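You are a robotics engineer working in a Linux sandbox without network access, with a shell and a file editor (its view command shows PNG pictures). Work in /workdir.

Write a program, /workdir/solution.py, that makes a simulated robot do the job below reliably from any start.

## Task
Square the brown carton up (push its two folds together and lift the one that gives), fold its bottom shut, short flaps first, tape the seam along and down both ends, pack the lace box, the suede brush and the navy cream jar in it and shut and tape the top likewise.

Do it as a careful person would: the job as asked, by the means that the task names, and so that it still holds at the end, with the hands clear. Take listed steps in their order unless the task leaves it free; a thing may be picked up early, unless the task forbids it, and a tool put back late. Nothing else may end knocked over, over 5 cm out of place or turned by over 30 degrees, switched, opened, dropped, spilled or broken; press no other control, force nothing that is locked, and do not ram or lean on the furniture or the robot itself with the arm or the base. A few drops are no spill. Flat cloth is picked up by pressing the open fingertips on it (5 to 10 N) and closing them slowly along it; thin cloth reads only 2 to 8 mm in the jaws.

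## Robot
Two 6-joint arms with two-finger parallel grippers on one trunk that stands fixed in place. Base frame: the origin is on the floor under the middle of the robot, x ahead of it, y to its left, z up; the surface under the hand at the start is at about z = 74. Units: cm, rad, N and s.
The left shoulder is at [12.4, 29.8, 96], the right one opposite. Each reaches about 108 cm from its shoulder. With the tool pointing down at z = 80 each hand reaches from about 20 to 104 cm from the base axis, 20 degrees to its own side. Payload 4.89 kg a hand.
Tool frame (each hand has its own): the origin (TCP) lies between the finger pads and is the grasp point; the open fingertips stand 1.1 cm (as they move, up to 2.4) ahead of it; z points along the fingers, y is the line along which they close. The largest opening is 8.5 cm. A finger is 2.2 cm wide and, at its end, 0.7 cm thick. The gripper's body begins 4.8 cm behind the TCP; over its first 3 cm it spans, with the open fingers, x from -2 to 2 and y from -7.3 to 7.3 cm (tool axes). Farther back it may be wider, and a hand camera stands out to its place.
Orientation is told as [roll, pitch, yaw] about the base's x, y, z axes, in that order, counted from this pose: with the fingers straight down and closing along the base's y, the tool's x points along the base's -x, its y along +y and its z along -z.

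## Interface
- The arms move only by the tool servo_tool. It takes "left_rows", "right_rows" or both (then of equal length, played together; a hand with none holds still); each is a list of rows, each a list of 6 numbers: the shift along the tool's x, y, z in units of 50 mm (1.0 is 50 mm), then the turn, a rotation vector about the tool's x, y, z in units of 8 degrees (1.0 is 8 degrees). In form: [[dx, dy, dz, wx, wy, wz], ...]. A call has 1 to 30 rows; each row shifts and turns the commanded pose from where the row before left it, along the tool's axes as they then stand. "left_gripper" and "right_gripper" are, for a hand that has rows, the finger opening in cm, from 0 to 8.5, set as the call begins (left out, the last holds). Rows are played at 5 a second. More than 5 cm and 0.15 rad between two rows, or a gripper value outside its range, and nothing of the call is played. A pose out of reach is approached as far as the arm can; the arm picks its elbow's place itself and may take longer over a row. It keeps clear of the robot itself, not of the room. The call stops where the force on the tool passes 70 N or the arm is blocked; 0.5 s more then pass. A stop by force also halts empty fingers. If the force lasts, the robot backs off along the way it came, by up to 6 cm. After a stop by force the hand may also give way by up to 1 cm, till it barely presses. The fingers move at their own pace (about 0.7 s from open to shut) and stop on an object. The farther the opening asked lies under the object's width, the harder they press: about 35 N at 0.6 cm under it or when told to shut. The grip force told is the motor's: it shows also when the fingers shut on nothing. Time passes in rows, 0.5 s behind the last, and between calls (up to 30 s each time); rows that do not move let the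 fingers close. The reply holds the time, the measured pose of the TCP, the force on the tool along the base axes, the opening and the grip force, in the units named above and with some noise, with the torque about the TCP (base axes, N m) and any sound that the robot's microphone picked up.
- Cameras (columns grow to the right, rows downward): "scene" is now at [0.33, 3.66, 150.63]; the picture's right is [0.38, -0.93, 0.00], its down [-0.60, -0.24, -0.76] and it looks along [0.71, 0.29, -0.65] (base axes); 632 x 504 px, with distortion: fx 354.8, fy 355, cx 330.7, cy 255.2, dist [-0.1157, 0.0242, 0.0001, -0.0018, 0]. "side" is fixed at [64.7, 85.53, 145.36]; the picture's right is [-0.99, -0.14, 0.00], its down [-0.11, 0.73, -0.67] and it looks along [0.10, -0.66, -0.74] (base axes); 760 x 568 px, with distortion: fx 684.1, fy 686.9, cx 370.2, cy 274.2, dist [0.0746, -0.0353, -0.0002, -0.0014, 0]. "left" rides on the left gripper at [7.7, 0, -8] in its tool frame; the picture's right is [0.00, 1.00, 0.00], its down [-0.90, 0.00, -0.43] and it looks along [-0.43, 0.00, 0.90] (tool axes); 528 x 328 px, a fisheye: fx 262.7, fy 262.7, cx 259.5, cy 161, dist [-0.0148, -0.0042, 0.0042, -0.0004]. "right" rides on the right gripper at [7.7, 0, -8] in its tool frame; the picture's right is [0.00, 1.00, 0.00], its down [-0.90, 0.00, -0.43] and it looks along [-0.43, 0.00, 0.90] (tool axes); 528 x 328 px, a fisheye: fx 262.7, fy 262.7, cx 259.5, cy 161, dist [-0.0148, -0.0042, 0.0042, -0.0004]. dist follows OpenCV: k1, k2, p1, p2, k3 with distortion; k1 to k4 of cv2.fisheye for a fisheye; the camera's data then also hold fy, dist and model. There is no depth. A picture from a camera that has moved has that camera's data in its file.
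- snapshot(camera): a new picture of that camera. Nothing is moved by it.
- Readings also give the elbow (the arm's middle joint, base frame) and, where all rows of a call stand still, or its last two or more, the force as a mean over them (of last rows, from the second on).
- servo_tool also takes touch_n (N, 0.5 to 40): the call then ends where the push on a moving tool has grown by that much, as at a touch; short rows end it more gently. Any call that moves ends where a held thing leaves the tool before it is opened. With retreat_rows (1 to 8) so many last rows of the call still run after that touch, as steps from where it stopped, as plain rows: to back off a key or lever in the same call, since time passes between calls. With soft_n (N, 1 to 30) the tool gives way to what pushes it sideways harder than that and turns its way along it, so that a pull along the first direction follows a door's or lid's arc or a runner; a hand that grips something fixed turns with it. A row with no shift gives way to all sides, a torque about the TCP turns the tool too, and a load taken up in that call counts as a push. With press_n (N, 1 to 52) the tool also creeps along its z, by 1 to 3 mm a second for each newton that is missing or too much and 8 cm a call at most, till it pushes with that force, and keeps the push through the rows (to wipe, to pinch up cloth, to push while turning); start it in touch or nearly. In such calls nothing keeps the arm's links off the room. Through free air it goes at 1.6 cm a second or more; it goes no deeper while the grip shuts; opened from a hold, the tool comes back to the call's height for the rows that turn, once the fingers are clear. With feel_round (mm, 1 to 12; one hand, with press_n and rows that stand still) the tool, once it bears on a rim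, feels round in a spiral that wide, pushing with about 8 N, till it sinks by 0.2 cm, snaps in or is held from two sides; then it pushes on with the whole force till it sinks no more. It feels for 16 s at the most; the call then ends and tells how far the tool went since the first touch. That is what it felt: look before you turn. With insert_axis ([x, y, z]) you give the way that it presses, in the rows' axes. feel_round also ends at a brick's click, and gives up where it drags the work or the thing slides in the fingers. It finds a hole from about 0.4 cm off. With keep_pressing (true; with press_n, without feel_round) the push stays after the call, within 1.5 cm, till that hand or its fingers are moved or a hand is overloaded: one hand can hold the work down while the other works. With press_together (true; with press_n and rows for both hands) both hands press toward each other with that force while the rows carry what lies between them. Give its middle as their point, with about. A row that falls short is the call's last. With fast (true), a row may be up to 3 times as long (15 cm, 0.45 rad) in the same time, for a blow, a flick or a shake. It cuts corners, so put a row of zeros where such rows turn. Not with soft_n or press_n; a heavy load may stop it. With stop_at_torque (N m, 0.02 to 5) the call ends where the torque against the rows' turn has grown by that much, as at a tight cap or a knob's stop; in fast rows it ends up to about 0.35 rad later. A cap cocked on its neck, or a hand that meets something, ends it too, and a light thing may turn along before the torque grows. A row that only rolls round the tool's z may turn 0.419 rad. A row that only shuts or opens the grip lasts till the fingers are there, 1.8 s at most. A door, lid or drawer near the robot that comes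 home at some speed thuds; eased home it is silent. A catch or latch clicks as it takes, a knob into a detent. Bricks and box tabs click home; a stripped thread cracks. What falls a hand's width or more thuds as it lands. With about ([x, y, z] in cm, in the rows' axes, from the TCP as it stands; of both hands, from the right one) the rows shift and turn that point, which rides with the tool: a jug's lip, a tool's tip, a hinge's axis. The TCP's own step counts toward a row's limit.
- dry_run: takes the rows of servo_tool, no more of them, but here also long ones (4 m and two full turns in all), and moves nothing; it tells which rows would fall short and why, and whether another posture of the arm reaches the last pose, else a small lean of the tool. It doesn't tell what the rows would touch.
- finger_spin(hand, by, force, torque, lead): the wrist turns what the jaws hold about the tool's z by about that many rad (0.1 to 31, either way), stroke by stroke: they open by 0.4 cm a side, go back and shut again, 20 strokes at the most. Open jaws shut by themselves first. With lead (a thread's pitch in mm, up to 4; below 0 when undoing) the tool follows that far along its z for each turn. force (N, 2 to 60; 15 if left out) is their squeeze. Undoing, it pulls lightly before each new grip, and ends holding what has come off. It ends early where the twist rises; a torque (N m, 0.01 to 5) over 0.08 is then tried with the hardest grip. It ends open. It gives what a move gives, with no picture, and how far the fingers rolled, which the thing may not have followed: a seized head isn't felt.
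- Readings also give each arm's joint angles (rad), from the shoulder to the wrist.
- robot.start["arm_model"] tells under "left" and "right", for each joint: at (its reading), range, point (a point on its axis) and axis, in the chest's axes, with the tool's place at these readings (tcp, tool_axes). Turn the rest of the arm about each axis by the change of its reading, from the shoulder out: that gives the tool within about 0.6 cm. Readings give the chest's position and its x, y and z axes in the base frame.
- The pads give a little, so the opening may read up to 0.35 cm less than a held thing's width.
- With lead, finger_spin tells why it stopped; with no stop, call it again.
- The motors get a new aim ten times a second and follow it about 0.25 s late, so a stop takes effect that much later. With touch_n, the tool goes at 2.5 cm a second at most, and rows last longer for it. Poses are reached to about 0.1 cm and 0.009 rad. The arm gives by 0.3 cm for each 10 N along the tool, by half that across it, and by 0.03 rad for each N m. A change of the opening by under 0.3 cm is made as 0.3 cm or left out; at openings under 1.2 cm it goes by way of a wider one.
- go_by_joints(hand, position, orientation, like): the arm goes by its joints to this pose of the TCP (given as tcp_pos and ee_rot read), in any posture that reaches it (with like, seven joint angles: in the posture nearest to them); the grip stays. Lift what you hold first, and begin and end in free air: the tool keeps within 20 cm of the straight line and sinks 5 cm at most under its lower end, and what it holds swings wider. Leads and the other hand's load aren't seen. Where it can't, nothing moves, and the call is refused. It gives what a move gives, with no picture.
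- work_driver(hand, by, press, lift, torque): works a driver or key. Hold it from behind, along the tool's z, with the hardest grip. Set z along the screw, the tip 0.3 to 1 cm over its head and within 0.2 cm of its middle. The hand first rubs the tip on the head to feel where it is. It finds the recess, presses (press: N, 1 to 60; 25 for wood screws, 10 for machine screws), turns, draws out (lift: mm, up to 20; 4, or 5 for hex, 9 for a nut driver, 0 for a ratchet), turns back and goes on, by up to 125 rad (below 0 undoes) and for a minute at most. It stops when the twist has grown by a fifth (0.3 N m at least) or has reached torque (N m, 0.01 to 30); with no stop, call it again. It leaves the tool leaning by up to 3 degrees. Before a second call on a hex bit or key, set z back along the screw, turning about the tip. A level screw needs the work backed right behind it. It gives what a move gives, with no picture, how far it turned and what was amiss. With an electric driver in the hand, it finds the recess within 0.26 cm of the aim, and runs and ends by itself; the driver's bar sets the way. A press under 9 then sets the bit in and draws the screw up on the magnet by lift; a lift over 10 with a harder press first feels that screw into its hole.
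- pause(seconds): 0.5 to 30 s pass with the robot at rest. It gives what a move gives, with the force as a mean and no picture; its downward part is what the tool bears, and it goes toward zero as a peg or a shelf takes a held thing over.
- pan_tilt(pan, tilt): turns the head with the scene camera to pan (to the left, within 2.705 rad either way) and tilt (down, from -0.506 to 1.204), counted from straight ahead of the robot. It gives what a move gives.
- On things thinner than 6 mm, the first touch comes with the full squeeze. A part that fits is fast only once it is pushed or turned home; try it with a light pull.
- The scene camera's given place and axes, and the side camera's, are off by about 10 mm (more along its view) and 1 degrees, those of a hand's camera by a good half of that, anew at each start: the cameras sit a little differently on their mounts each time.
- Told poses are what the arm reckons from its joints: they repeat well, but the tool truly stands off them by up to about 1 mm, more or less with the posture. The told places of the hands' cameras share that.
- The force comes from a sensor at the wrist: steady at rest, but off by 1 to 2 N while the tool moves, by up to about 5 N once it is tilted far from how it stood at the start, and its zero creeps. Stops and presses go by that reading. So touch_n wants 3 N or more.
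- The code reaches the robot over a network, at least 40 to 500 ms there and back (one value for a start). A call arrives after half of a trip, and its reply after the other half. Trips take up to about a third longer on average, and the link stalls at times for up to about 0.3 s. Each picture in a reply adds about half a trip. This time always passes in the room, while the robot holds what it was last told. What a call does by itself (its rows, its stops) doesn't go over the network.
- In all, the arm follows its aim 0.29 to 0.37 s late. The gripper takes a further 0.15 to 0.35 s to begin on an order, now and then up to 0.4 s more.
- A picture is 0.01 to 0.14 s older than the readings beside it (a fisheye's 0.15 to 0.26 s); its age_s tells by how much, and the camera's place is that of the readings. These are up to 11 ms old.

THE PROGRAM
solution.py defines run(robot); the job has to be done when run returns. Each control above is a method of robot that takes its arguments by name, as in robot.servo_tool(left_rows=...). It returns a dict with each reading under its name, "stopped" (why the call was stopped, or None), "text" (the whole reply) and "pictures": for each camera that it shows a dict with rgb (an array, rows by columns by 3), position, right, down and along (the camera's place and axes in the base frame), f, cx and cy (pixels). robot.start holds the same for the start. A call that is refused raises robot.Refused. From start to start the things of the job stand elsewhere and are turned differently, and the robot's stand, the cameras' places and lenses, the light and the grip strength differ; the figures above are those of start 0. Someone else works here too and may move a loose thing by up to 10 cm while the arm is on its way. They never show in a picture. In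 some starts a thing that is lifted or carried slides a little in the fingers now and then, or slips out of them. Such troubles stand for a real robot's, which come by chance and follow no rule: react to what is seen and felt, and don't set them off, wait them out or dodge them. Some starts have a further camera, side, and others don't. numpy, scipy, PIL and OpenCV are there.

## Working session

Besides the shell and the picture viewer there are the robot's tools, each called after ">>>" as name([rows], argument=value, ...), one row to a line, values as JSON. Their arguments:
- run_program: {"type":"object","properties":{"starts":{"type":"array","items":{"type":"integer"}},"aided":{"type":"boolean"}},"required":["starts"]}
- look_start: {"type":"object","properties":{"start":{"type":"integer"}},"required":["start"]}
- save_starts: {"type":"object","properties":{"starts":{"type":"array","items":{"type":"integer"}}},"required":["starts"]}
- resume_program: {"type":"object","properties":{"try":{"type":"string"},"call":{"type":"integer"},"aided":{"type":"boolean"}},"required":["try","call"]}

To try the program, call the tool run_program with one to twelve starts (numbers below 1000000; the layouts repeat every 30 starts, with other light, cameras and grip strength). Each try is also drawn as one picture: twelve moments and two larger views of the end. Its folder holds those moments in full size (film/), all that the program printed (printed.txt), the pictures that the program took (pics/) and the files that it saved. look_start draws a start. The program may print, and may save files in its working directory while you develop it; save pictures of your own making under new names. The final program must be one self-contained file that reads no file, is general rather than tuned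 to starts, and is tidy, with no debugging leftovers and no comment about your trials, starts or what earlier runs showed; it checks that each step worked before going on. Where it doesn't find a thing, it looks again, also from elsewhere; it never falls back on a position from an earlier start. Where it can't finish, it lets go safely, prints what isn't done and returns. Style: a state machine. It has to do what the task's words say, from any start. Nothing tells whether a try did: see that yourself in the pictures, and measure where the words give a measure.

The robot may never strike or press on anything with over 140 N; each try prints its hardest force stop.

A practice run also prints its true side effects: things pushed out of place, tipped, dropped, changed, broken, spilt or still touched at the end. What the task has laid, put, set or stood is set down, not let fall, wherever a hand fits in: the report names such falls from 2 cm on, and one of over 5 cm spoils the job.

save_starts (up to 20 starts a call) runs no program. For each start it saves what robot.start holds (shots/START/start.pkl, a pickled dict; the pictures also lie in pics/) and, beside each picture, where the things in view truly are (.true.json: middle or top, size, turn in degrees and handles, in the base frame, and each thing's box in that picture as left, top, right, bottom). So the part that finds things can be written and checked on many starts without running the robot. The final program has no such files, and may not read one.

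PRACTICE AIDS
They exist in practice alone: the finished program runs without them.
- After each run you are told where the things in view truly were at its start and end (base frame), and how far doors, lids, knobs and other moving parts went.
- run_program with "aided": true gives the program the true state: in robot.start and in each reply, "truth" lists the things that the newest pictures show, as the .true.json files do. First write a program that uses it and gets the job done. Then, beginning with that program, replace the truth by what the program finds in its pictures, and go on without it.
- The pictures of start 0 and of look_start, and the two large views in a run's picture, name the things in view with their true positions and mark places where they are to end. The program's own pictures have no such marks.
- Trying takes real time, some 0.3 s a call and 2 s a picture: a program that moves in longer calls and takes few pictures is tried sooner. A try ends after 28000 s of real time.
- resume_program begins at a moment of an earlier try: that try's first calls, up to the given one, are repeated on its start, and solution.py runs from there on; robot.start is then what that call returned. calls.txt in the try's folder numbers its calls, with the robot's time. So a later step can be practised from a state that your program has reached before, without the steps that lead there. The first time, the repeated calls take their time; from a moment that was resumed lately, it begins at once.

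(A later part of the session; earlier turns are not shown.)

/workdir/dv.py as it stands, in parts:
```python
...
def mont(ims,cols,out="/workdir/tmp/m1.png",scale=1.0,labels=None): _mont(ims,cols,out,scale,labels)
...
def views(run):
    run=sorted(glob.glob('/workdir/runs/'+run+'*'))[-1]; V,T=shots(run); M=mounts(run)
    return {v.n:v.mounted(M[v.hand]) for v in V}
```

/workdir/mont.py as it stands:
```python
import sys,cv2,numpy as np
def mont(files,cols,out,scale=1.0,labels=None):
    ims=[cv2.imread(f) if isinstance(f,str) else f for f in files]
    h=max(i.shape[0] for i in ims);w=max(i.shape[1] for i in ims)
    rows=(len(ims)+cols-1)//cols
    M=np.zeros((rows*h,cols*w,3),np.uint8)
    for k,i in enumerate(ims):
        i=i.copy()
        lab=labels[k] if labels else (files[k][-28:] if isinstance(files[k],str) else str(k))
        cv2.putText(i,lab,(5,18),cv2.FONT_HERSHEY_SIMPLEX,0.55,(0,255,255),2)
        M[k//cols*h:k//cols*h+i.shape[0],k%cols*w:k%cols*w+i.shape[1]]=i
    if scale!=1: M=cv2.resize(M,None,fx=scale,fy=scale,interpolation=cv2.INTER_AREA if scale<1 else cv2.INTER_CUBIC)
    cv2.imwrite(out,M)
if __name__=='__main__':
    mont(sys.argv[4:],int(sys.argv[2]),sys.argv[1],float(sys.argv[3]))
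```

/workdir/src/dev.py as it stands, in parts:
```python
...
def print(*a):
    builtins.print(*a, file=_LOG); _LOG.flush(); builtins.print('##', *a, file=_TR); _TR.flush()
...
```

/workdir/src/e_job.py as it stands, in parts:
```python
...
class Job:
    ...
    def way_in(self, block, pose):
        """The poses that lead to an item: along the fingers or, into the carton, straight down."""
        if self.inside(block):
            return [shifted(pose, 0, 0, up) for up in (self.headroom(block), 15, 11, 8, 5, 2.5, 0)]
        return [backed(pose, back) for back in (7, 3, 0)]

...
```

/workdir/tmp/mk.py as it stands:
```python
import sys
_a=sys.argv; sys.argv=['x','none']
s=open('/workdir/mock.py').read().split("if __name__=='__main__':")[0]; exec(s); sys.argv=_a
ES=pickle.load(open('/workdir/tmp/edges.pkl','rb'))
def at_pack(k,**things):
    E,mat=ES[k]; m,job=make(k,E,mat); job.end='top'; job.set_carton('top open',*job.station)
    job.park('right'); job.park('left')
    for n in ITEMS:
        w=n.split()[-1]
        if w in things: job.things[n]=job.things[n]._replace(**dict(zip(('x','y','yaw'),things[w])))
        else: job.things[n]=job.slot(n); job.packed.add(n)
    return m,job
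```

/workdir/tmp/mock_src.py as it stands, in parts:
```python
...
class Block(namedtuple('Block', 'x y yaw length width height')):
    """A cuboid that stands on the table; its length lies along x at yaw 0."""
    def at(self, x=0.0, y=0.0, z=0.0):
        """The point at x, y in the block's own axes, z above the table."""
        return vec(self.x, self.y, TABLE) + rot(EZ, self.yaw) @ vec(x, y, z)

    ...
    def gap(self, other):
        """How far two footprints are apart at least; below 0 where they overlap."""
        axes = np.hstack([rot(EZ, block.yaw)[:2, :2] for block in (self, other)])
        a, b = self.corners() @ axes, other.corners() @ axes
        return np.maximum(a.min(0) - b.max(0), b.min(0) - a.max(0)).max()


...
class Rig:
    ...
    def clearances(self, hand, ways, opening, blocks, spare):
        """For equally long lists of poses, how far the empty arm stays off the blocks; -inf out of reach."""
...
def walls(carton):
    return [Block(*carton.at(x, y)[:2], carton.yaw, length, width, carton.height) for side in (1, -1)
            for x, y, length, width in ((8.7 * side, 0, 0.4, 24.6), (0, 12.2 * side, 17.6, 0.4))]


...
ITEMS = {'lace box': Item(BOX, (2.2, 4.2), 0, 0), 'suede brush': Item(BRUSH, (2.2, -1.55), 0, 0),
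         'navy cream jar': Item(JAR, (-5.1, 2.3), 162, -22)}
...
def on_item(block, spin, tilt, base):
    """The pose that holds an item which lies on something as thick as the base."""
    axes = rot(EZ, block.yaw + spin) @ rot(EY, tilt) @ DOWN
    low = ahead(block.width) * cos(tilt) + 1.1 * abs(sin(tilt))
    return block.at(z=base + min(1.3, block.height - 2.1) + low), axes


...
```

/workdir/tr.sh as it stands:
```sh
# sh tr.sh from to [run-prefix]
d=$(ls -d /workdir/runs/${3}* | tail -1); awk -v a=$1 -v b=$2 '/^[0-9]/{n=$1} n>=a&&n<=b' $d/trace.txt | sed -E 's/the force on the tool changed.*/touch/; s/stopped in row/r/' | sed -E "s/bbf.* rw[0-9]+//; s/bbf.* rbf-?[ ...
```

```bash
cd /workdir; for s in 14 12 15 18 19 21 23; do echo == $s; grep -v '^\[' runs/049_start$s/log.txt; done; tail -42 runs/049_start17/log.txt | cut -c1-170
```

```text
== 14
tape: the tape gun has turned in the fingers
All done.
== 12
gather: the navy cream jar is no longer where it was
All done.
== 15
All done.
== 18
All done.
== 19
All done.
== 21
All done.
== 23
All done.
[36 t102 cpu16] gather flat (64.4,35.9,1.7) bbf-0 btf0 bw178 fbf0 ftf0 lbf0 ltf0 lw2 rbf-0 rtf-0 rw2
[49 t128 cpu18] gather flat (64.4,35.9,1.7) bbf-0 btf0 bw178 fbf0 ftf0 lbf0 ltf0 lw2 rbf-0 rtf-0 rw2
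[62 t162 cpu19] gather flat (64.4,35.9,1.7) bbf-0 btf0 bw178 fbf0 ftf0 lbf0 ltf0 lw2 rbf-0 rtf-0 rw2
[62 t162 cpu19] square flat (64.4,35.9,1.7) bbf-0 btf0 bw178 fbf0 ftf0 lbf0 ltf0 lw2 rbf-0 rtf-0 rw2
[80 t214 cpu20] stand squared (64.7,29.2,4.8) bbf-0 btf0 bw97 fbf1 ftf0 lbf0 ltf0 lw83 rbf-0 rtf-0 rw83
[90 t244 cpu22] short_flaps bottom open (69.3,32.0,0.0) bbf-0 btf1 bw90 fbf1 ftf0 lbf0 ltf0 lw90 rbf-0 rtf-0 rw90
[96 t265 cpu22] long_flaps bottom open (69.5,31.9,-0.0) bbf-2 btf0 bw92 fbf-2 ftf1 lbf97 ltf0 lw88 rbf98 rtf-0 rw88
[112 t312 cpu24] take_gun bottom shut (69.5,31.8,-2.6) bbf90 btf3 bw88 fbf88 ftf-1 lbf90 ltf0 lw92 rbf90 rtf-0 rw92
[123 t337 cpu25] tape bottom shut (70.5,32.7,2.9) bbf90 btf2 bw88 fbf88 ftf-1 lbf90 ltf0 lw92 rbf90 rtf-0 rw92
tape: the left hand does not find the surface that it should press on
[174 t446 cpu27] take_gun bottom shut (70.5,32.7,2.9) bbf90 btf1 bw88 fbf90 ftf1 lbf90 ltf0 lw92 rbf90 rtf-0 rw92
[187 t470 cpu28] tape bottom shut (70.4,32.5,3.0) bbf90 btf1 bw88 fbf90 ftf1 lbf90 ltf0 lw92 rbf90 rtf-0 rw92
[237 t576 cpu29] return_gun bottom shut (70.4,32.5,3.0) bbf90 btf1 bw88 fbf90 ftf1 lbf90 ltf0 lw92 rbf90 rtf-0 rw92
[246 t598 cpu31] inspect bottom shut (70.4,32.5,3.0) bbf90 btf1 bw88 fbf90 ftf1 lbf90 ltf0 lw92 rbf90 rtf-0 rw92
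[255 t625 cpu31] lay_over bottom shut (70.4,32.5,2.9) bbf90 btf1 bw88 fbf90 ftf1 lbf90 ltf0 lw92 rbf90 rtf-0 rw92
[265 t657 cpu32] set_upright on its side (61.7,32.0,0.0) bbf90 btf1 bw88 fbf90 ftf1 lbf90 ltf0 lw92 rbf90 rtf-0 rw92
[274 t686 cpu33] pack top open (69.3,32.0,0.0) bbf90 btf1 bw88 fbf90 ftf1 lbf90 ltf0 lw92 rbf90 rtf-0 rw92
[290 t737 cpu34] pack top open (69.4,32.1,0.0) bbf90 btf1 bw88 fbf90 ftf1 lbf90 ltf0 lw92 rbf90 rtf-0 rw92
[305 t776 cpu35] pack top open (69.3,32.1,0.0) bbf90 btf1 bw88 fbf90 ftf1 lbf90 ltf0 lw92 rbf90 rtf-0 rw92
[320 t820 cpu38] pack top open (69.3,32.1,0.0) bbf90 btf1 bw88 fbf90 ftf1 lbf90 ltf0 lw92 rbf90 rtf-0 rw92
[322 t822 cpu40] short_flaps top open (69.3,31.9,0.1) bbf90 btf1 bw88 fbf90 ftf1 lbf90 ltf0 lw92 rbf90 rtf-0 rw92
short_flaps: a short flap does not fold in
[330 t854 cpu40] short_flaps top open (69.3,31.8,0.1) bbf90 btf1 bw88 fbf90 ftf1 lbf90 ltf77 lw92 rbf90 rtf89 rw92
[336 t875 cpu41] long_flaps top open (69.5,29.3,-0.2) bbf90 btf1 bw88 fbf90 ftf1 lbf90 ltf78 lw92 rbf90 rtf95 rw92
long_flaps: the long flaps jam
[350 t915 cpu41] short_flaps top half shut (69.5,30.7,-0.8) bbf90 btf1 bw88 fbf90 ftf7 lbf90 ltf78 lw92 rbf90 rtf95 rw92
short_flaps: the carton is not seen top open
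[356 t923 cpu42] short_flaps top half shut (69.5,30.7,-0.8) bbf90 btf1 bw88 fbf90 ftf7 lbf90 ltf78 lw92 rbf90 rtf95 rw92
short_flaps: the carton is not seen top open
[362 t930 cpu43] short_flaps top half shut (69.5,30.7,-0.8) bbf90 btf1 bw88 fbf90 ftf7 lbf90 ltf78 lw92 rbf90 rtf95 rw92
short_flaps: the carton is not seen top open
[368 t938 cpu44] short_flaps top half shut (69.5,30.7,-0.8) bbf90 btf1 bw88 fbf90 ftf7 lbf90 ltf78 lw92 rbf90 rtf95 rw92
short_flaps: the carton is not seen top open
[374 t945 cpu45] short_flaps top half shut (69.5,30.7,-0.8) bbf90 btf1 bw88 fbf90 ftf7 lbf90 ltf78 lw92 rbf90 rtf95 rw92
short_flaps: the carton is not seen top open
[380 t952 cpu46] short_flaps top half shut (69.5,30.7,-0.8) bbf90 btf1 bw88 fbf90 ftf7 lbf90 ltf78 lw92 rbf90 rtf95 rw92
short_flaps: the carton is not seen top open
[386 t959 cpu47] short_flaps top half shut (69.5,30.7,-0.8) bbf90 btf1 bw88 fbf90 ftf7 lbf90 ltf78 lw92 rbf90 rtf95 rw92
short_flaps: the carton is not seen top open
[392 t967 cpu48] finish top half shut (69.5,30.7,-0.8) bbf90 btf1 bw88 fbf90 ftf7 lbf90 ltf78 lw92 rbf90 rtf95 rw92
Not done: fold the top shut, tape the top
[393 t974] end bbf90 btf1 bw88 fbf90 ftf7 lbf90 ltf78 lw92 rbf90 rtf95 rw92
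```

View /workdir/runs/049_start17/film.png

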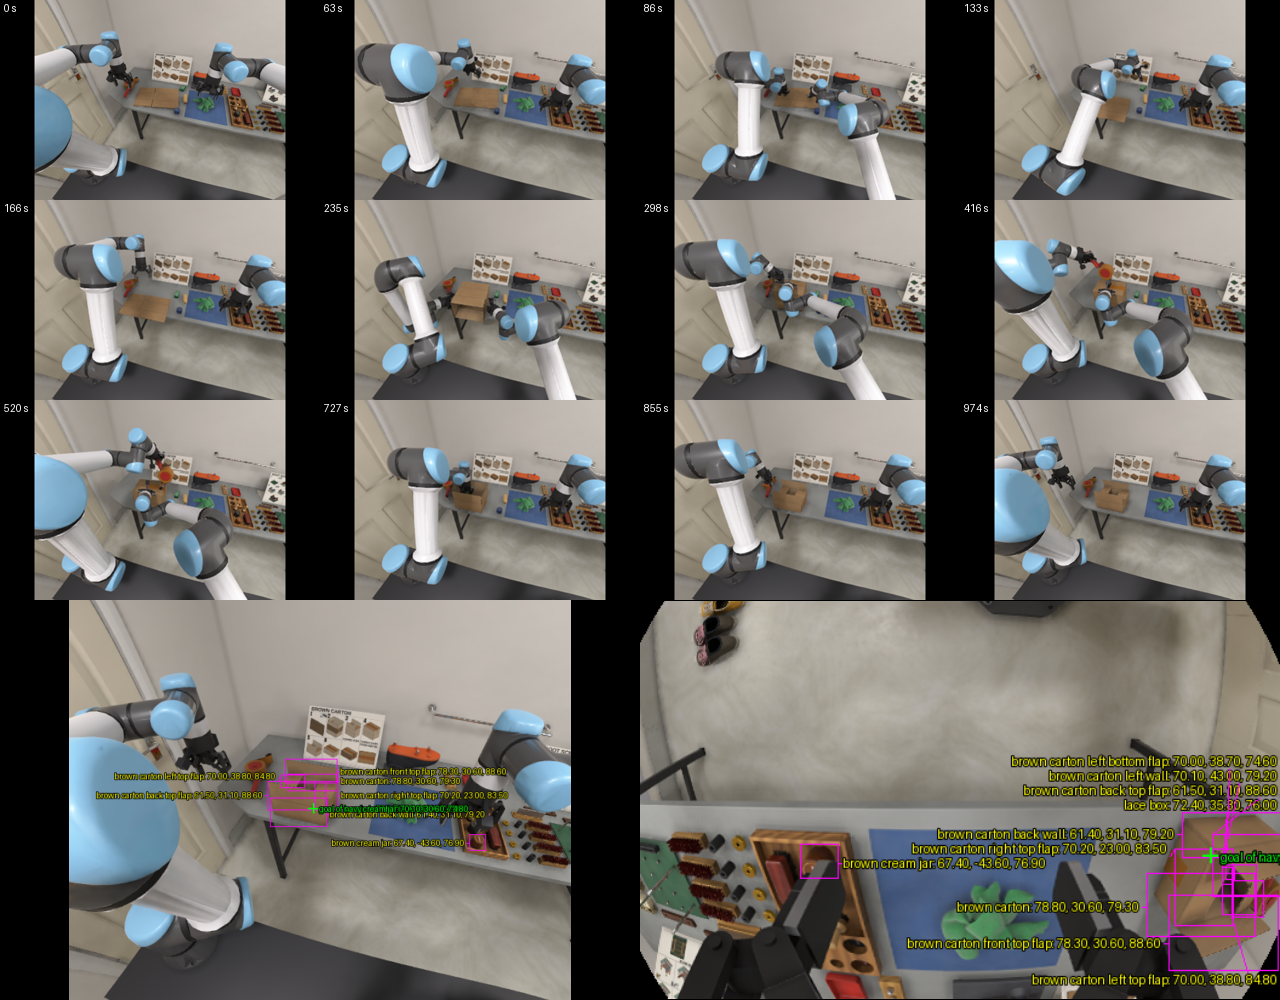

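```bash
cd /workdir; sh tr.sh 320 356 049_start17 | cut -c1-215; sh tr.sh 150 175 049_start17 | cut -c1-200
```

```text
320 t820 pack:1481>set_in:1461>grip:252 1 L(64.0,34.4,99.2) F(0.7,0.8,0.0) o8.5 
## [320 t820 cpu38] pack top open (69.3,32.1,0.0) 
321 t822 sight_carton:836>look:827>T 7 L(64.5,33.8,111.0) F(0.2,0.3,-0.4) o8.5 
322  PIC left  box(71.5,36.4,76.1)0/0 inside(69.4,31.7,74.8)-89/ brush(71.8,30.5,76.4)-180/0 jar(64.5,34.2,76.7)-79/6
## [322 t822 cpu40] short_flaps top open (69.3,31.9,0.1) 
323 t826 sight_carton:836>look:827>T 2 L(64.6,33.6,111.0) F(-0.3,0.2,-0.5) o8.5 
324  PIC left  box(71.5,36.4,76.1)0/0 inside(69.4,31.7,74.8)-89/ brush(71.8,30.5,76.4)-180/0 jar(64.5,34.2,76.7)-79/6
325 t834 short_flaps:1247>T 30 L(68.2,43.6,102.3) F(0.9,0.7,0.1) o0.0 
326 t838 short_flaps:1247>T 15 L(71.3,49.8,92.2) F(1.2,0.7,0.9) o0.0 
327 t842 short_flaps:1247>T 15 R(70.6,13.8,92.0) F(-0.7,0.5,-0.6) o0.0 
328 t848 short_flaps:1250 24 L(71.3,41.1,83.3) F(-2.8,-20.6,23.2) o0.0 R(70.4,22.3,82.7) F(3.9,13.7,2.7) o0.0 
329 t851 short_flaps:1252 11 L(68.3,48.6,93.5) F(0.9,0.4,0.7) o0.0 R(67.5,15.0,93.8) F(-0.8,0.7,0.2) o0.0 
## short_flaps: a short flap does not fold in
330 t854 recover:1527>park:891>T 14 R(46.2,-22.0,106.1) F(-0.1,1.3,0.0) o8.5 
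## [330 t854 cpu40] short_flaps top open (69.3,31.8,0.1) 
331 t858 sight_carton:836>look:827>T 14 L(64.5,30.2,111.0) F(-0.1,0.2,-0.1) o8.5 
332  PIC left  box(71.7,36.9,76.0)0/0 inside(69.5,32.2,74.8)-90/ brush(71.9,31.0,76.4)180/0 jar(64.6,34.8,76.7)-80/6
333 t863 short_flaps:1247>T 15 L(71.6,47.2,92.4) F(1.6,1.0,1.1) o0.0 
334 t866 short_flaps:1247>T 14 R(70.7,11.3,92.3) F(-1.3,0.3,0.3) o0.0 
335 t872 short_flaps:1250 24 L(71.5,38.6,83.0) F(0.5,-2.3,1.7) o0.0 R(70.8,20.2,83.4) F(0.2,7.4,7.0) o0.0 
336 t875 short_flaps:1252 11 L(68.4,46.0,93.6) F(1.6,0.7,0.7) o0.0 R(67.8,12.5,93.7) F(-1.0,0.4,-0.4) o0.0 
## [336 t875 cpu41] long_flaps top open (69.5,29.3,-0.2) 
337 t879 long_flaps:1262>park:891>T 14 R(46.0,-21.9,106.1) F(-0.1,1.0,-0.3) o8.5 
338 t883 sight_carton:836>look:827>T 14 L(64.8,27.7,111.0) F(-0.1,0.1,0.0) o8.5 
339  PIC left  box(71.7,35.2,76.0)0/0 inside(69.5,30.5,74.8)-90/ brush(71.8,29.3,76.4)179/0 jar(64.6,33.1,76.7)-80/6
340 t891 long_flaps:1275>T 30 R(53.4,29.2,93.3) F(0.7,-0.3,2.6) o0.0 
341 t892 long_flaps:1275>T 1 R(53.4,29.2,93.3) F(0.7,-0.6,2.7) o0.0 
342 t895 long_flaps:1276>T 14 L(82.3,40.9,96.6) F(1.0,0.0,0.8) o0.0 
343 t898 long_flaps:1277 8 L(81.3,32.9,92.7) F(1.9,0.8,1.3) o0.0 R(55.5,31.1,91.2) F(0.8,-0.7,2.1) o0.0 
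344 t902 long_flaps:1279 27 L(77.4,33.0,92.9) F(6.3,1.6,1.0) o0.0 R(59.2,31.2,91.9) F(-3.8,-1.4,1.1) o0.0 STOP r 15 (right hand): touch
345 t903 long_flaps:1280 3 L(79.7,32.9,92.8) F(1.2,0.1,1.0) o0.0 R(56.9,31.1,92.0) F(1.1,-0.3,1.9) o0.0 
## long_flaps: the long flaps jam
346 t904 recover:1521>draw_back:1510 2 L(79.8,32.9,95.9) F(1.7,0.5,1.1) o0.0 
347 t906 recover:1521>draw_back:1510 2 L(79.8,32.9,98.9) F(2.1,0.5,0.6) o0.0 
348 t907 recover:1521>draw_back:1510 2 R(56.9,31.2,95.0) F(1.4,-0.2,1.7) o0.0 
349 t914 recover:1527>park:891>T 30 R(45.8,-21.9,106.0) F(-0.1,0.3,0.2) o8.5 
350 t915 recover:1527>park:891>T 1 R(45.8,-21.9,106.0) F(-0.1,0.3,0.4) o8.5 
## [350 t915 cpu41] short_flaps top half shut (69.5,30.7,-0.8) 
351 t918 sight_carton:836>look:827>T 12 L(64.8,29.1,111.0) F(0.3,0.5,-0.3) o8.5 
352  PIC left  box(72.4,35.3,76.0)0/0 inside(70.1,30.6,74.8)-90/ brush(72.4,29.4,76.4)180/0 jar(65.3,33.1,76.7)-81/6
353 t921 sight_carton:836>look:827>T 4 L(59.0,32.4,110.6) F(0.2,0.1,0.0) o8.5 
354  PIC left  box(72.4,35.3,76.0)0/0 inside(70.1,30.6,74.8)-90/ brush(72.4,29.4,76.4)180/0 jar(65.3,33.1,76.7)-81/6
355 t923 sight_carton:836>look:827>T 4 L(57.3,24.7,115.8) F(-0.8,0.2,-0.7) o8.5 
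356  PIC left  box(72.4,35.3,76.0)0/0 inside(70.1,30.6,74.8)-90/ brush(72.4,29.4,76.4)180/0 jar(65.3,33.1,76.7)-81/6
## short_flaps: the carton is not seen top open
## [356 t923 cpu42] short_flaps top half shut (69.5,30.7,-0.8) 
150 t396 tape:1394>roll:1381>press:269 4 L(70.8,24.8,117.3) F(-0.4,-1.2,-0.7) o2.2 R(63.4,31.8,94.8) F(1.8,-0.4,11.8) o0.0 
151 t398 tape:1394>roll:1381>press:269 4 L(70.8,24.8,117.2) F(-0.6,-0.7,3.9) o2.2 R(63.4,31.8,94.8) F(1.9,-0.4,11.7) o0.0 
152 t400 tape:1394>roll:1381>press:269 4 L(70.8,24.8,117.2) F(-0.8,-0.9,2.5) o2.2 R(63.4,31.8,94.8) F(2.0,-0.2,11.8) o0.0 
153 t403 tape:1394>roll:1379 12 L(70.2,35.4,116.2) F(1.0,-1.6,1.6) o2.2 R(63.3,31.8,94.9) F(1.3,-0.4,11.7) o0.0  heard: rip, rip
154 t406 tape:1394>roll:1379 11 L(69.8,44.0,114.8) F(1.1,-1.3,-1.0) o2.2 R(63.3,31.8,94.9) F(1.4,-0.7,12.0) o0.0  heard: rip
155 t408 tape:1394>roll:1381>press:269 4 L(69.8,44.0,114.6) F(0.8,-0.2,5.6) o2.2 R(63.3,31.8,94.8) F(1.4,-0.4,11.7) o0.0 
156 t410 tape:1394>roll:1381>press:269 4 L(69.8,44.0,114.7) F(1.4,-1.1,0.6) o2.2 R(63.3,31.8,94.9) F(1.2,-0.4,11.9) o0.0 
157 t411 tape:1394>roll:1381>press:269 4 L(69.8,44.0,114.6) F(1.6,0.3,5.1) o2.2 R(63.3,31.8,94.8) F(1.6,-0.4,11.7) o0.0 
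158 t413 tape:1394>roll:1381>press:269 4 L(69.9,44.1,114.7) F(1.2,-1.4,0.5) o2.2 R(63.3,31.8,94.9) F(1.2,-0.7,11.9) o0.0 
159 t415 tape:1394>roll:1381>press:269 4 L(69.8,44.1,114.6) F(1.4,0.2,5.0) o2.2 R(63.3,31.8,94.8) F(1.4,-0.4,11.9) o0.0 
160 t416 tape:1394>roll:1381>press:269 4 L(69.8,44.0,114.7) F(1.6,-1.7,0.5) o2.2 R(63.3,31.8,94.9) F(1.2,-0.6,11.6) o0.0 
161 t418 tape:1394>roll:1381>press:269 4 L(69.8,44.1,114.6) F(1.1,0.4,5.0) o2.2 R(63.3,31.8,94.8) F(1.2,-0.4,11.6) o0.0 
162 t420 tape:1394>roll:1381>press:269 4 L(69.8,44.0,114.7) F(1.6,-1.2,0.5) o2.2 R(63.3,31.8,94.9) F(1.1,-0.7,12.0) o0.0 
163 t421 tape:1394>roll:1381>press:269 4 L(69.8,44.1,114.6) F(1.0,0.4,5.2) o2.2 R(63.3,31.8,94.8) F(1.4,-0.4,11.7) o0.0 
164 t423 tape:1394>roll:1381>press:269 4 L(69.8,44.0,114.7) F(1.2,-1.1,0.7) o2.2 R(63.3,31.8,94.9) F(1.2,-0.4,11.6) o0.0 
165 t425 tape:1394>roll:1381>press:269 4 L(69.8,44.1,114.6) F(1.2,0.6,5.4) o2.2 R(63.3,31.8,94.8) F(1.3,-0.6,11.9) o0.0 
166 t426 tape:1394>roll:1381>press:269 4 L(69.8,44.0,114.7) F(0.8,-0.8,0.8) o2.2 R(63.3,31.8,94.9) F(0.8,-0.3,11.6) o0.0 
## tape: the left hand does not find the surface that it should press on
167 t428 recover:1521>draw_back:1510 2 L(69.8,44.0,117.5) F(1.4,-0.6,-4.9) o2.2 R(63.3,31.8,94.9) F(0.9,-0.6,11.4) o0.0 
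168 t435 recover:1524>put_back:1121>T 30 L(71.7,56.6,95.9) F(-0.4,-1.2,-4.9) o2.2 R(63.3,31.8,94.9) F(1.3,-1.1,11.9) o0.0  heard: snap
169 t438 recover:1524>put_back:1121>T 7 L(75.1,58.9,83.8) F(0.1,-1.3,-5.0) o2.2 R(63.3,31.8,94.9) F(1.2,-0.6,11.7) o0.0 
170 watch_gun:1334> PIC left  box(87.0,12.1,75.3)0/0 inside(70.5,32.3,92.1)-87/ brush(82.0,3.2,76.0)-171/0 jar(66.0,6.0,76.1)-105/0 gun(83.0,63.2,83.8)17/1
171 t440 put_back:1124>put:1110>T 2 L(75.3,59.1,82.4) F(0.1,-0.6,-5.0) o2.2 R(63.3,31.8,94.9) F(1.1,-0.8,12.0) o0.0 
172 t443 recover:1524>put_back:1124>put:1111 14 L(75.3,59.1,76.9) F(0.6,-0.8,-2.7) o2.2 R(63.3,31.8,94.9) F(1.5,-0.4,5.0) o0.0 STOP r 13 (left hand): touch
173 t445 put_back:1124>put:1115>grip:252 1 L(75.3,59.1,77.0) F(0.3,-0.8,-1.1) o6.0 R(63.3,31.8,94.9) F(1.2,-0.8,5.0) o0.0 
174 t446 recover:1524>put_back:1124>put:1116 3 L(75.2,59.0,82.3) F(0.2,-0.7,-1.3) o6.0 R(63.3,31.8,94.9) F(1.4,-1.0,4.5) o0.0 
## [174 t446 cpu27] take_gun bottom shut (70.5,32.7,2.9) 
175 t448 take_gun:1345>hold_flaps:1293>press:269 4 R(63.3,31.8,94.8) F(1.5,-0.5,10.1) o0.0 
```

```bash
cd /workdir && python3 -c "
from dv import *
V=views('049_start17'); print(list(V)[-25:])
ns=[n for n in V if 320<n<356][:6]
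mont([np.ascontiguousarray(V[n].rgb[...,::-1]) for n in ns],2,labels=[str(n) for n in ns])
"; grep -h 'short_flaps:124[0-9]\|short_flaps:125[0-9]' runs/04[89]_*/trace.txt | grep -v '>' | awk '$4>20' | cut -c1-150
```

```text
[322, 324, 332, 339, 352, 354, 356, 358, 360, 362, 364, 366, 368, 370, 372, 374, 376, 378, 380, 382, 384, 386, 388, 390, 392]
98 t243 short_flaps:1250 24 L(71.1,42.0,90.7) F(-0.8,-2.5,2.2) o0.0 R(70.6,22.4,90.9) F(1.4,4.8,6.2) o0.0 
282 t711 short_flaps:1250 24 L(71.2,42.0,82.5) F(2.0,-2.6,3.4) o0.0 R(70.7,22.3,82.4) F(-0.7,3.6,1.3) o0.0 
82 t215 short_flaps:1250 24 L(71.4,41.9,90.8) F(0.2,-3.6,2.7) o0.0 R(70.6,22.2,90.8) F(1.4,3.7,5.1) o0.0 
83 t219 short_flaps:1250 24 L(76.4,37.5,90.8) F(1.2,-2.3,3.8) o0.0 R(75.6,17.8,90.7) F(-1.3,3.1,3.1) o0.0 
252 t681 short_flaps:1250 24 L(76.2,37.6,82.6) F(1.6,-2.0,3.3) o0.0 R(75.5,18.0,82.5) F(-0.7,3.8,3.0) o0.0 
116 t292 short_flaps:1250 24 L(76.4,37.6,90.8) F(-0.4,-3.4,2.9) o0.0 R(75.7,18.0,90.8) F(2.0,7.1,5.6) o0.0 
287 t745 short_flaps:1250 24 L(76.5,37.5,82.5) F(0.2,-3.5,3.8) o0.0 R(75.8,17.8,82.5) F(-0.1,3.8,4.4) o0.0 
115 t295 short_flaps:1250 24 L(76.4,37.5,90.8) F(-1.0,-3.5,2.4) o0.0 R(75.8,17.9,91.0) F(-0.1,7.3,9.2) o0.0 
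284 t732 short_flaps:1250 24 L(76.4,37.5,82.5) F(-0.8,-3.1,2.6) o0.0 R(75.8,17.8,82.4) F(0.0,4.0,3.8) o0.0 
83 t223 short_flaps:1250 24 L(71.4,41.9,90.8) F(1.5,-3.2,2.8) o0.0 R(70.5,22.1,90.7) F(1.1,1.0,4.2) o0.0 
246 t662 short_flaps:1250 24 L(71.4,41.6,82.5) F(-0.4,-3.2,3.5) o0.0 R(70.7,21.9,82.4) F(2.1,1.1,3.8) o0.0 
110 t301 short_flaps:1250 24 L(76.3,37.6,90.8) F(1.7,-3.3,2.4) o0.0 R(75.6,17.9,90.7) F(0.0,4.1,4.1) o0.0 
273 t764 short_flaps:1250 24 L(76.1,37.4,82.5) F(-0.1,-3.9,3.1) o0.0 R(75.6,17.7,82.5) F(0.1,3.7,3.7) o0.0 
95 t262 short_flaps:1250 24 L(71.6,41.8,90.8) F(1.8,-3.1,2.6) o0.0 R(70.7,22.0,90.7) F(-0.9,3.6,3.8) o0.0 
328 t848 short_flaps:1250 24 L(71.3,41.1,83.3) F(-2.8,-20.6,23.2) o0.0 R(70.4,22.3,82.7) F(3.9,13.7,2.7) o0.0 
335 t872 short_flaps:1250 24 L(71.5,38.6,83.0) F(0.5,-2.3,1.7) o0.0 R(70.8,20.2,83.4) F(0.2,7.4,7.0) o0.0 
114 t292 short_flaps:1250 24 L(76.4,37.7,90.8) F(0.9,-3.8,2.0) o0.0 R(75.7,18.1,90.8) F(-0.4,2.9,1.6) o0.0 
299 t789 short_flaps:1250 24 L(76.5,37.6,82.5) F(2.1,-5.6,2.0) o0.0 R(76.0,17.9,82.5) F(-0.3,3.6,2.1) o0.0 
97 t250 short_flaps:1250 24 L(76.4,37.7,90.8) F(0.2,-3.1,1.3) o0.0 R(75.8,18.0,90.9) F(0.3,6.0,5.7) o0.0 
266 t675 short_flaps:1250 24 L(76.3,37.5,82.5) F(0.6,-2.5,3.5) o0.0 R(75.7,17.8,82.4) F(0.3,2.9,3.1) o0.0 
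98 t269 short_flaps:1250 24 L(71.2,41.9,90.8) F(0.3,-3.1,3.0) o0.0 R(70.6,22.2,90.9) F(-0.1,7.3,6.8) o0.0 
262 t710 short_flaps:1250 24 L(71.2,41.9,82.5) F(-0.6,-3.4,2.5) o0.0 R(70.7,22.0,82.4) F(0.7,3.3,4.1) o0.0 
101 t269 short_flaps:1250 24 L(71.5,41.8,90.8) F(0.1,-4.3,4.2) o0.0 R(70.7,21.9,90.7) F(-1.4,3.8,2.0) o0.0 
265 t719 short_flaps:1250 24 L(71.5,41.8,82.5) F(2.0,-3.2,2.6) o0.0 R(70.7,22.0,82.4) F(-0.9,4.0,1.6) o0.0 
```

View /workdir/tmp/m1.png

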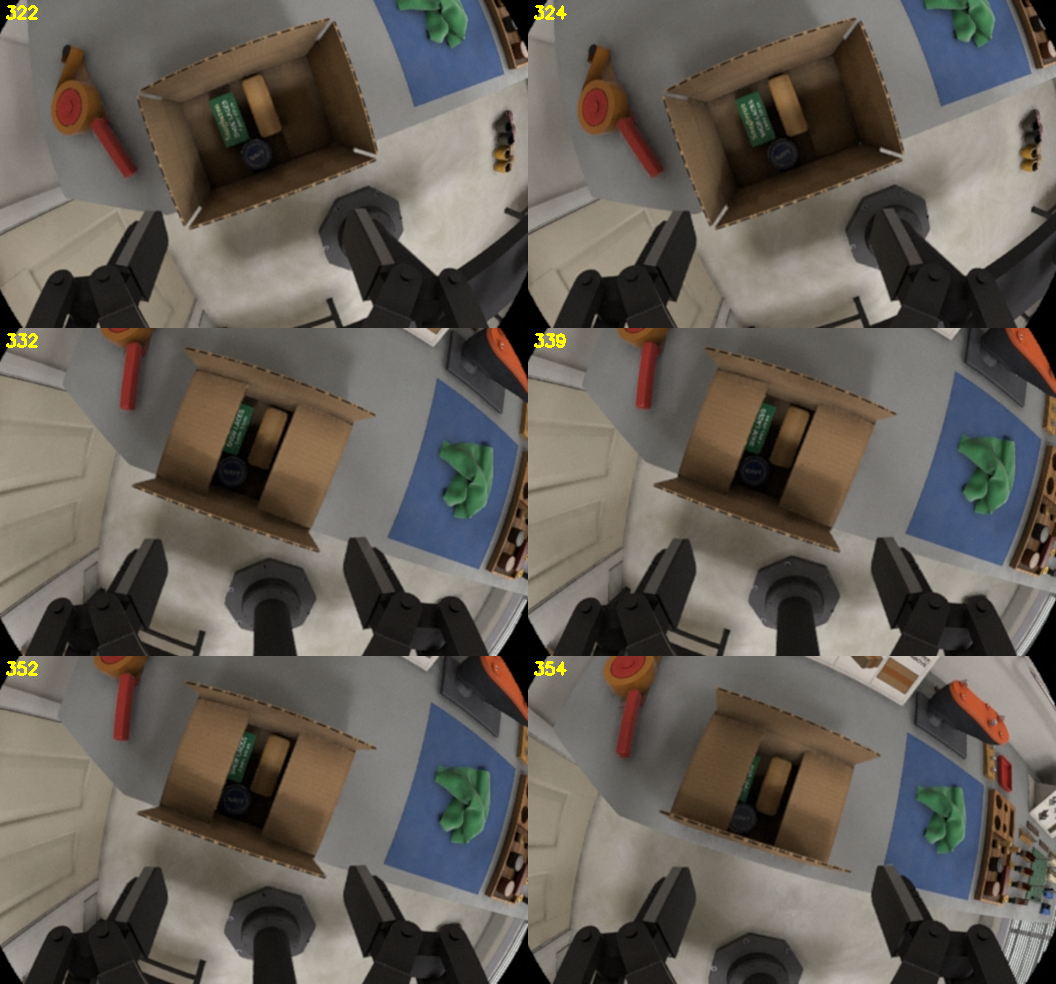

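```bash
cd /workdir && cat tmp/t3.py; sed -n 95,164p src/a_geometry.py
```

```text
exec(open('/workdir/tmp/mk.py').read())
m,job=at_pack(1); c=job.carton
for n in ITEMS:
    job.packed=set(earlier_items(n))|{n}; b0=job.slot(n)
    for o in ITEMS:
        if o not in job.packed: job.things[o]=job.things[o]._replace(x=100,y=0)
    print(n)
    for yaw in (0,8,-8,20):
        print(yaw,[''.join('X' if (job.things.__setitem__(n,b0._replace(x=b0.x+dx,y=b0.y+dy,yaw=yaw)) or job.in_the_way(n)) else '.' for dy in np.arange(-2,2.1,0.25)) for dx in (-1,-0.5,0,0.5)])
    job.things[n]=b0

SHOULDER = vec(6.0, 42.0, 96.0)
UPPER_ARM, FOREARM, WRIST_OFFSET, WRIST, TOOL = 42.5, 39.2, 13.4, 10.0, 24.2


def ahead(opening):
    """How far the fingertips stand ahead of the TCP."""
    return float(np.interp(opening, [0, 3, 6, 8.5], [2.4, 2.35, 1.9, 1.1]))


def joints(hand, poses, spare=0.3):
    """Azimuth, shoulder, elbow, and the tool's pitch, roll and spin for each pose; NaN out of reach."""
    side = SIDE[hand]
    axes = np.array([pose[1] for pose in poses])
    wrist = np.array([pose[0] for pose in poses]) - TOOL * axes[:, :, 2] - SHOULDER * (1, side, 1)
    radius = np.maximum(np.hypot(wrist[:, 0], wrist[:, 1]), WRIST_OFFSET)
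    azimuth = np.arctan2(wrist[:, 1], wrist[:, 0]) + side * np.arcsin(WRIST_OFFSET / radius)
    m = Rotation.from_rotvec(-azimuth[:, None] * EZ).as_matrix() @ axes @ DOWN
    pitch, spin = np.arctan2(m[:, 0, 2], m[:, 2, 2]), np.arctan2(m[:, 1, 0], m[:, 1, 1])
    roll = -np.arcsin(np.clip(m[:, 1, 2], -1, 1))
    out = np.sqrt(radius ** 2 - WRIST_OFFSET ** 2) - WRIST * np.cos(pitch)
    up = wrist[:, 2] + WRIST * np.sin(pitch)
    span = np.hypot(out, up)
    elbow = np.arccos(np.clip((span ** 2 - UPPER_ARM ** 2 - FOREARM ** 2) / (2 * UPPER_ARM * FOREARM), -1, 1))
    shoulder = np.arctan2(out, up) - np.arctan2(FOREARM * np.sin(elbow), UPPER_ARM + FOREARM * np.cos(elbow))
    q = np.column_stack([azimuth, shoulder, elbow, pitch, roll, spin])
    if spare is not None:
        q[(span > UPPER_ARM + FOREARM - spare) | (elbow > 2.7) | (np.abs(spin) > 3.02) | (np.abs(roll) > 1.37)] = np.nan
    return q


def reachable(hand, poses, spare=0.3):
    return not np.isnan(joints(hand, poses, spare)).any()


def links(hand, q):
    """For rows of joint angles: the TCP, the tool's axes and a chain of points along the arm."""
    side = SIDE[hand]
    out = np.column_stack([np.cos(q[:, 0]), np.sin(q[:, 0]), np.zeros(len(q))])
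    inward = -side * np.cross(EZ, out)

    def along(angle):
        return np.sin(angle)[:, None] * out + np.cos(angle)[:, None] * EZ

    elbow = SHOULDER * (1, side, 1) + UPPER_ARM * along(q[:, 1])
    first = elbow + FOREARM * along(q[:, 1] + q[:, 2])
    second = first + WRIST_OFFSET * inward
    third = second + WRIST * along(q[:, 3] + math.pi / 2)
    axes = (Rotation.from_rotvec(q[:, :1] * EZ) * Rotation.from_euler('YXZ', q[:, 3:])).as_matrix() @ DOWN
    chain = np.stack([elbow + WRIST_OFFSET * inward, elbow, first, second, third], axis=1)
    return third + TOOL * axes[:, :, 2], axes, chain


def hand_balls(opening):
    """Balls (x, y, z, radius in the tool's axes) that fill the hand."""
    tip, pad, knuckle = ahead(opening), opening / 2, 4.8 + opening / 8.5
    finger = [(x, pad + 0.35, tip - back, 0.45) for x in (-0.7, 0.7) for back in (0.4, 1.8, 3.2)]
    finger += [(0, pad + 1.3, tip - 4.9, 1.3), (0, knuckle, -5.8, 1.5), (0, knuckle, -7.8, 1.5), (0, 2, -7, 2)]
    body = [(0, 0, -back, 3.9) for back in (11, 14, 18, 22, 26)]
    body += [(8.1, 0, -9.6, 1.9), (5, 0, -12, 1.2), (-4.0, 0, -9.7, 1.7), (-4.0, 0, -11.2, 1.7)]
    return np.array(finger + [(x, -y, z, r) for x, y, z, r in finger] + body)


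def arm_balls(hand, q, tool_balls):
    """Centres (one set for each row of joint angles) and radii of balls that fill the arm and its load."""
    tcp, axes, chain = links(hand, q)
    steps = vec(0, 0.5, 1, 1.2, 1.4, 1.6, 1.8, 2, 2.5, 3, 3.5, 4)
    weights = np.maximum(1 - np.abs(steps[:, None] - np.arange(5)), 0)
    tool = tcp[:, None] + tool_balls[:, :3] @ axes.transpose(0, 2, 1)
    return np.concatenate([tool, weights @ chain], axis=1), np.r_[tool_balls[:, 3], np.where(steps < 1.1, 7.0, 4.8)]
```

```bash
cd /workdir && cat > tmp/t4.py <<'E'
exec(open('/workdir/tmp/mk.py').read())
for lay in (1,14,3):
  m,job=at_pack(lay); c=job.carton
  for slots in (((2.2,4.2),(2.2,-1.55),(-5.1,2.3)),((2.4,3.3),(2.4,-2.6),(-5.1,1.2)),((2.5,3.3),(2.5,-2.7),(-5.1,1.1)),((2.4,3.3),(2.4,-2.7),(-5.2,1.2))):
    placed=[];out=[]
    for n,s in zip(ITEMS,slots):
        it=ITEMS[n]; L=it.lies[0].size; b=Block(*c.at(*s)[:2],c.yaw,*L)
        pose=on_item(b,it.spin,it.tilt,0.6); way=job.way_in(b,pose)
        g=[job.rig.clearances('left',[way],b.width+1.1,bl,0.3)[0] for bl in (walls(c),placed or walls(c))]
        out.append('%s wall %.2f items %.2f gap %.2f'%(n.split()[-1],*g,min([b.gap(p) for p in placed] or [9])))
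        placed.append(b)
    print(lay,slots,out)
E
python3 tmp/t4.py 2>&1 | grep -v carton
```

```text
1 ((2.2, 4.2), (2.2, -1.55), (-5.1, 2.3)) ['box wall 0.60 items 0.60 gap 9.00', 'brush wall 0.60 items 0.50 gap 1.85', 'jar wall 0.77 items 1.48 gap -0.10']
1 ((2.4, 3.3), (2.4, -2.6), (-5.1, 1.2)) ['box wall 0.40 items 0.40 gap 9.00', 'brush wall 0.40 items 0.65 gap 2.00', 'jar wall 0.77 items 1.64 gap 0.10']
1 ((2.5, 3.3), (2.5, -2.7), (-5.1, 1.1)) ['box wall 0.30 items 0.30 gap 9.00', 'brush wall 0.30 items 0.75 gap 2.10', 'jar wall 0.77 items 1.72 gap 0.20']
1 ((2.4, 3.3), (2.4, -2.7), (-5.2, 1.2)) ['box wall 0.40 items 0.40 gap 9.00', 'brush wall 0.40 items 0.75 gap 2.10', 'jar wall 0.67 items 1.72 gap 0.20']
14 ((2.2, 4.2), (2.2, -1.55), (-5.1, 2.3)) ['box wall 0.60 items 0.60 gap 9.00', 'brush wall 0.60 items 0.50 gap 1.85', 'jar wall 0.77 items 1.48 gap -0.10']
14 ((2.4, 3.3), (2.4, -2.6), (-5.1, 1.2)) ['box wall 0.40 items 0.40 gap 9.00', 'brush wall 0.40 items 0.65 gap 2.00', 'jar wall 0.77 items 1.64 gap 0.10']
14 ((2.5, 3.3), (2.5, -2.7), (-5.1, 1.1)) ['box wall 0.30 items 0.30 gap 9.00', 'brush wall 0.30 items 0.75 gap 2.10', 'jar wall 0.77 items 1.72 gap 0.20']
14 ((2.4, 3.3), (2.4, -2.7), (-5.2, 1.2)) ['box wall 0.40 items 0.40 gap 9.00', 'brush wall 0.40 items 0.75 gap 2.10', 'jar wall 0.67 items 1.72 gap 0.20']
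3 ((2.2, 4.2), (2.2, -1.55), (-5.1, 2.3)) ['box wall 0.60 items 0.60 gap 9.00', 'brush wall 0.60 items 0.50 gap 1.85', 'jar wall 0.77 items 1.48 gap -0.10']
3 ((2.4, 3.3), (2.4, -2.6), (-5.1, 1.2)) ['box wall 0.40 items 0.40 gap 9.00', 'brush wall 0.40 items 0.65 gap 2.00', 'jar wall 0.77 items 1.64 gap 0.10']
3 ((2.5, 3.3), (2.5, -2.7), (-5.1, 1.1)) ['box wall 0.30 items 0.30 gap 9.00', 'brush wall 0.30 items 0.75 gap 2.10', 'jar wall 0.77 items 1.72 gap 0.20']
3 ((2.4, 3.3), (2.4, -2.7), (-5.2, 1.2)) ['box wall 0.40 items 0.40 gap 9.00', 'brush wall 0.40 items 0.75 gap 2.10', 'jar wall 0.67 items 1.72 gap 0.20']
```

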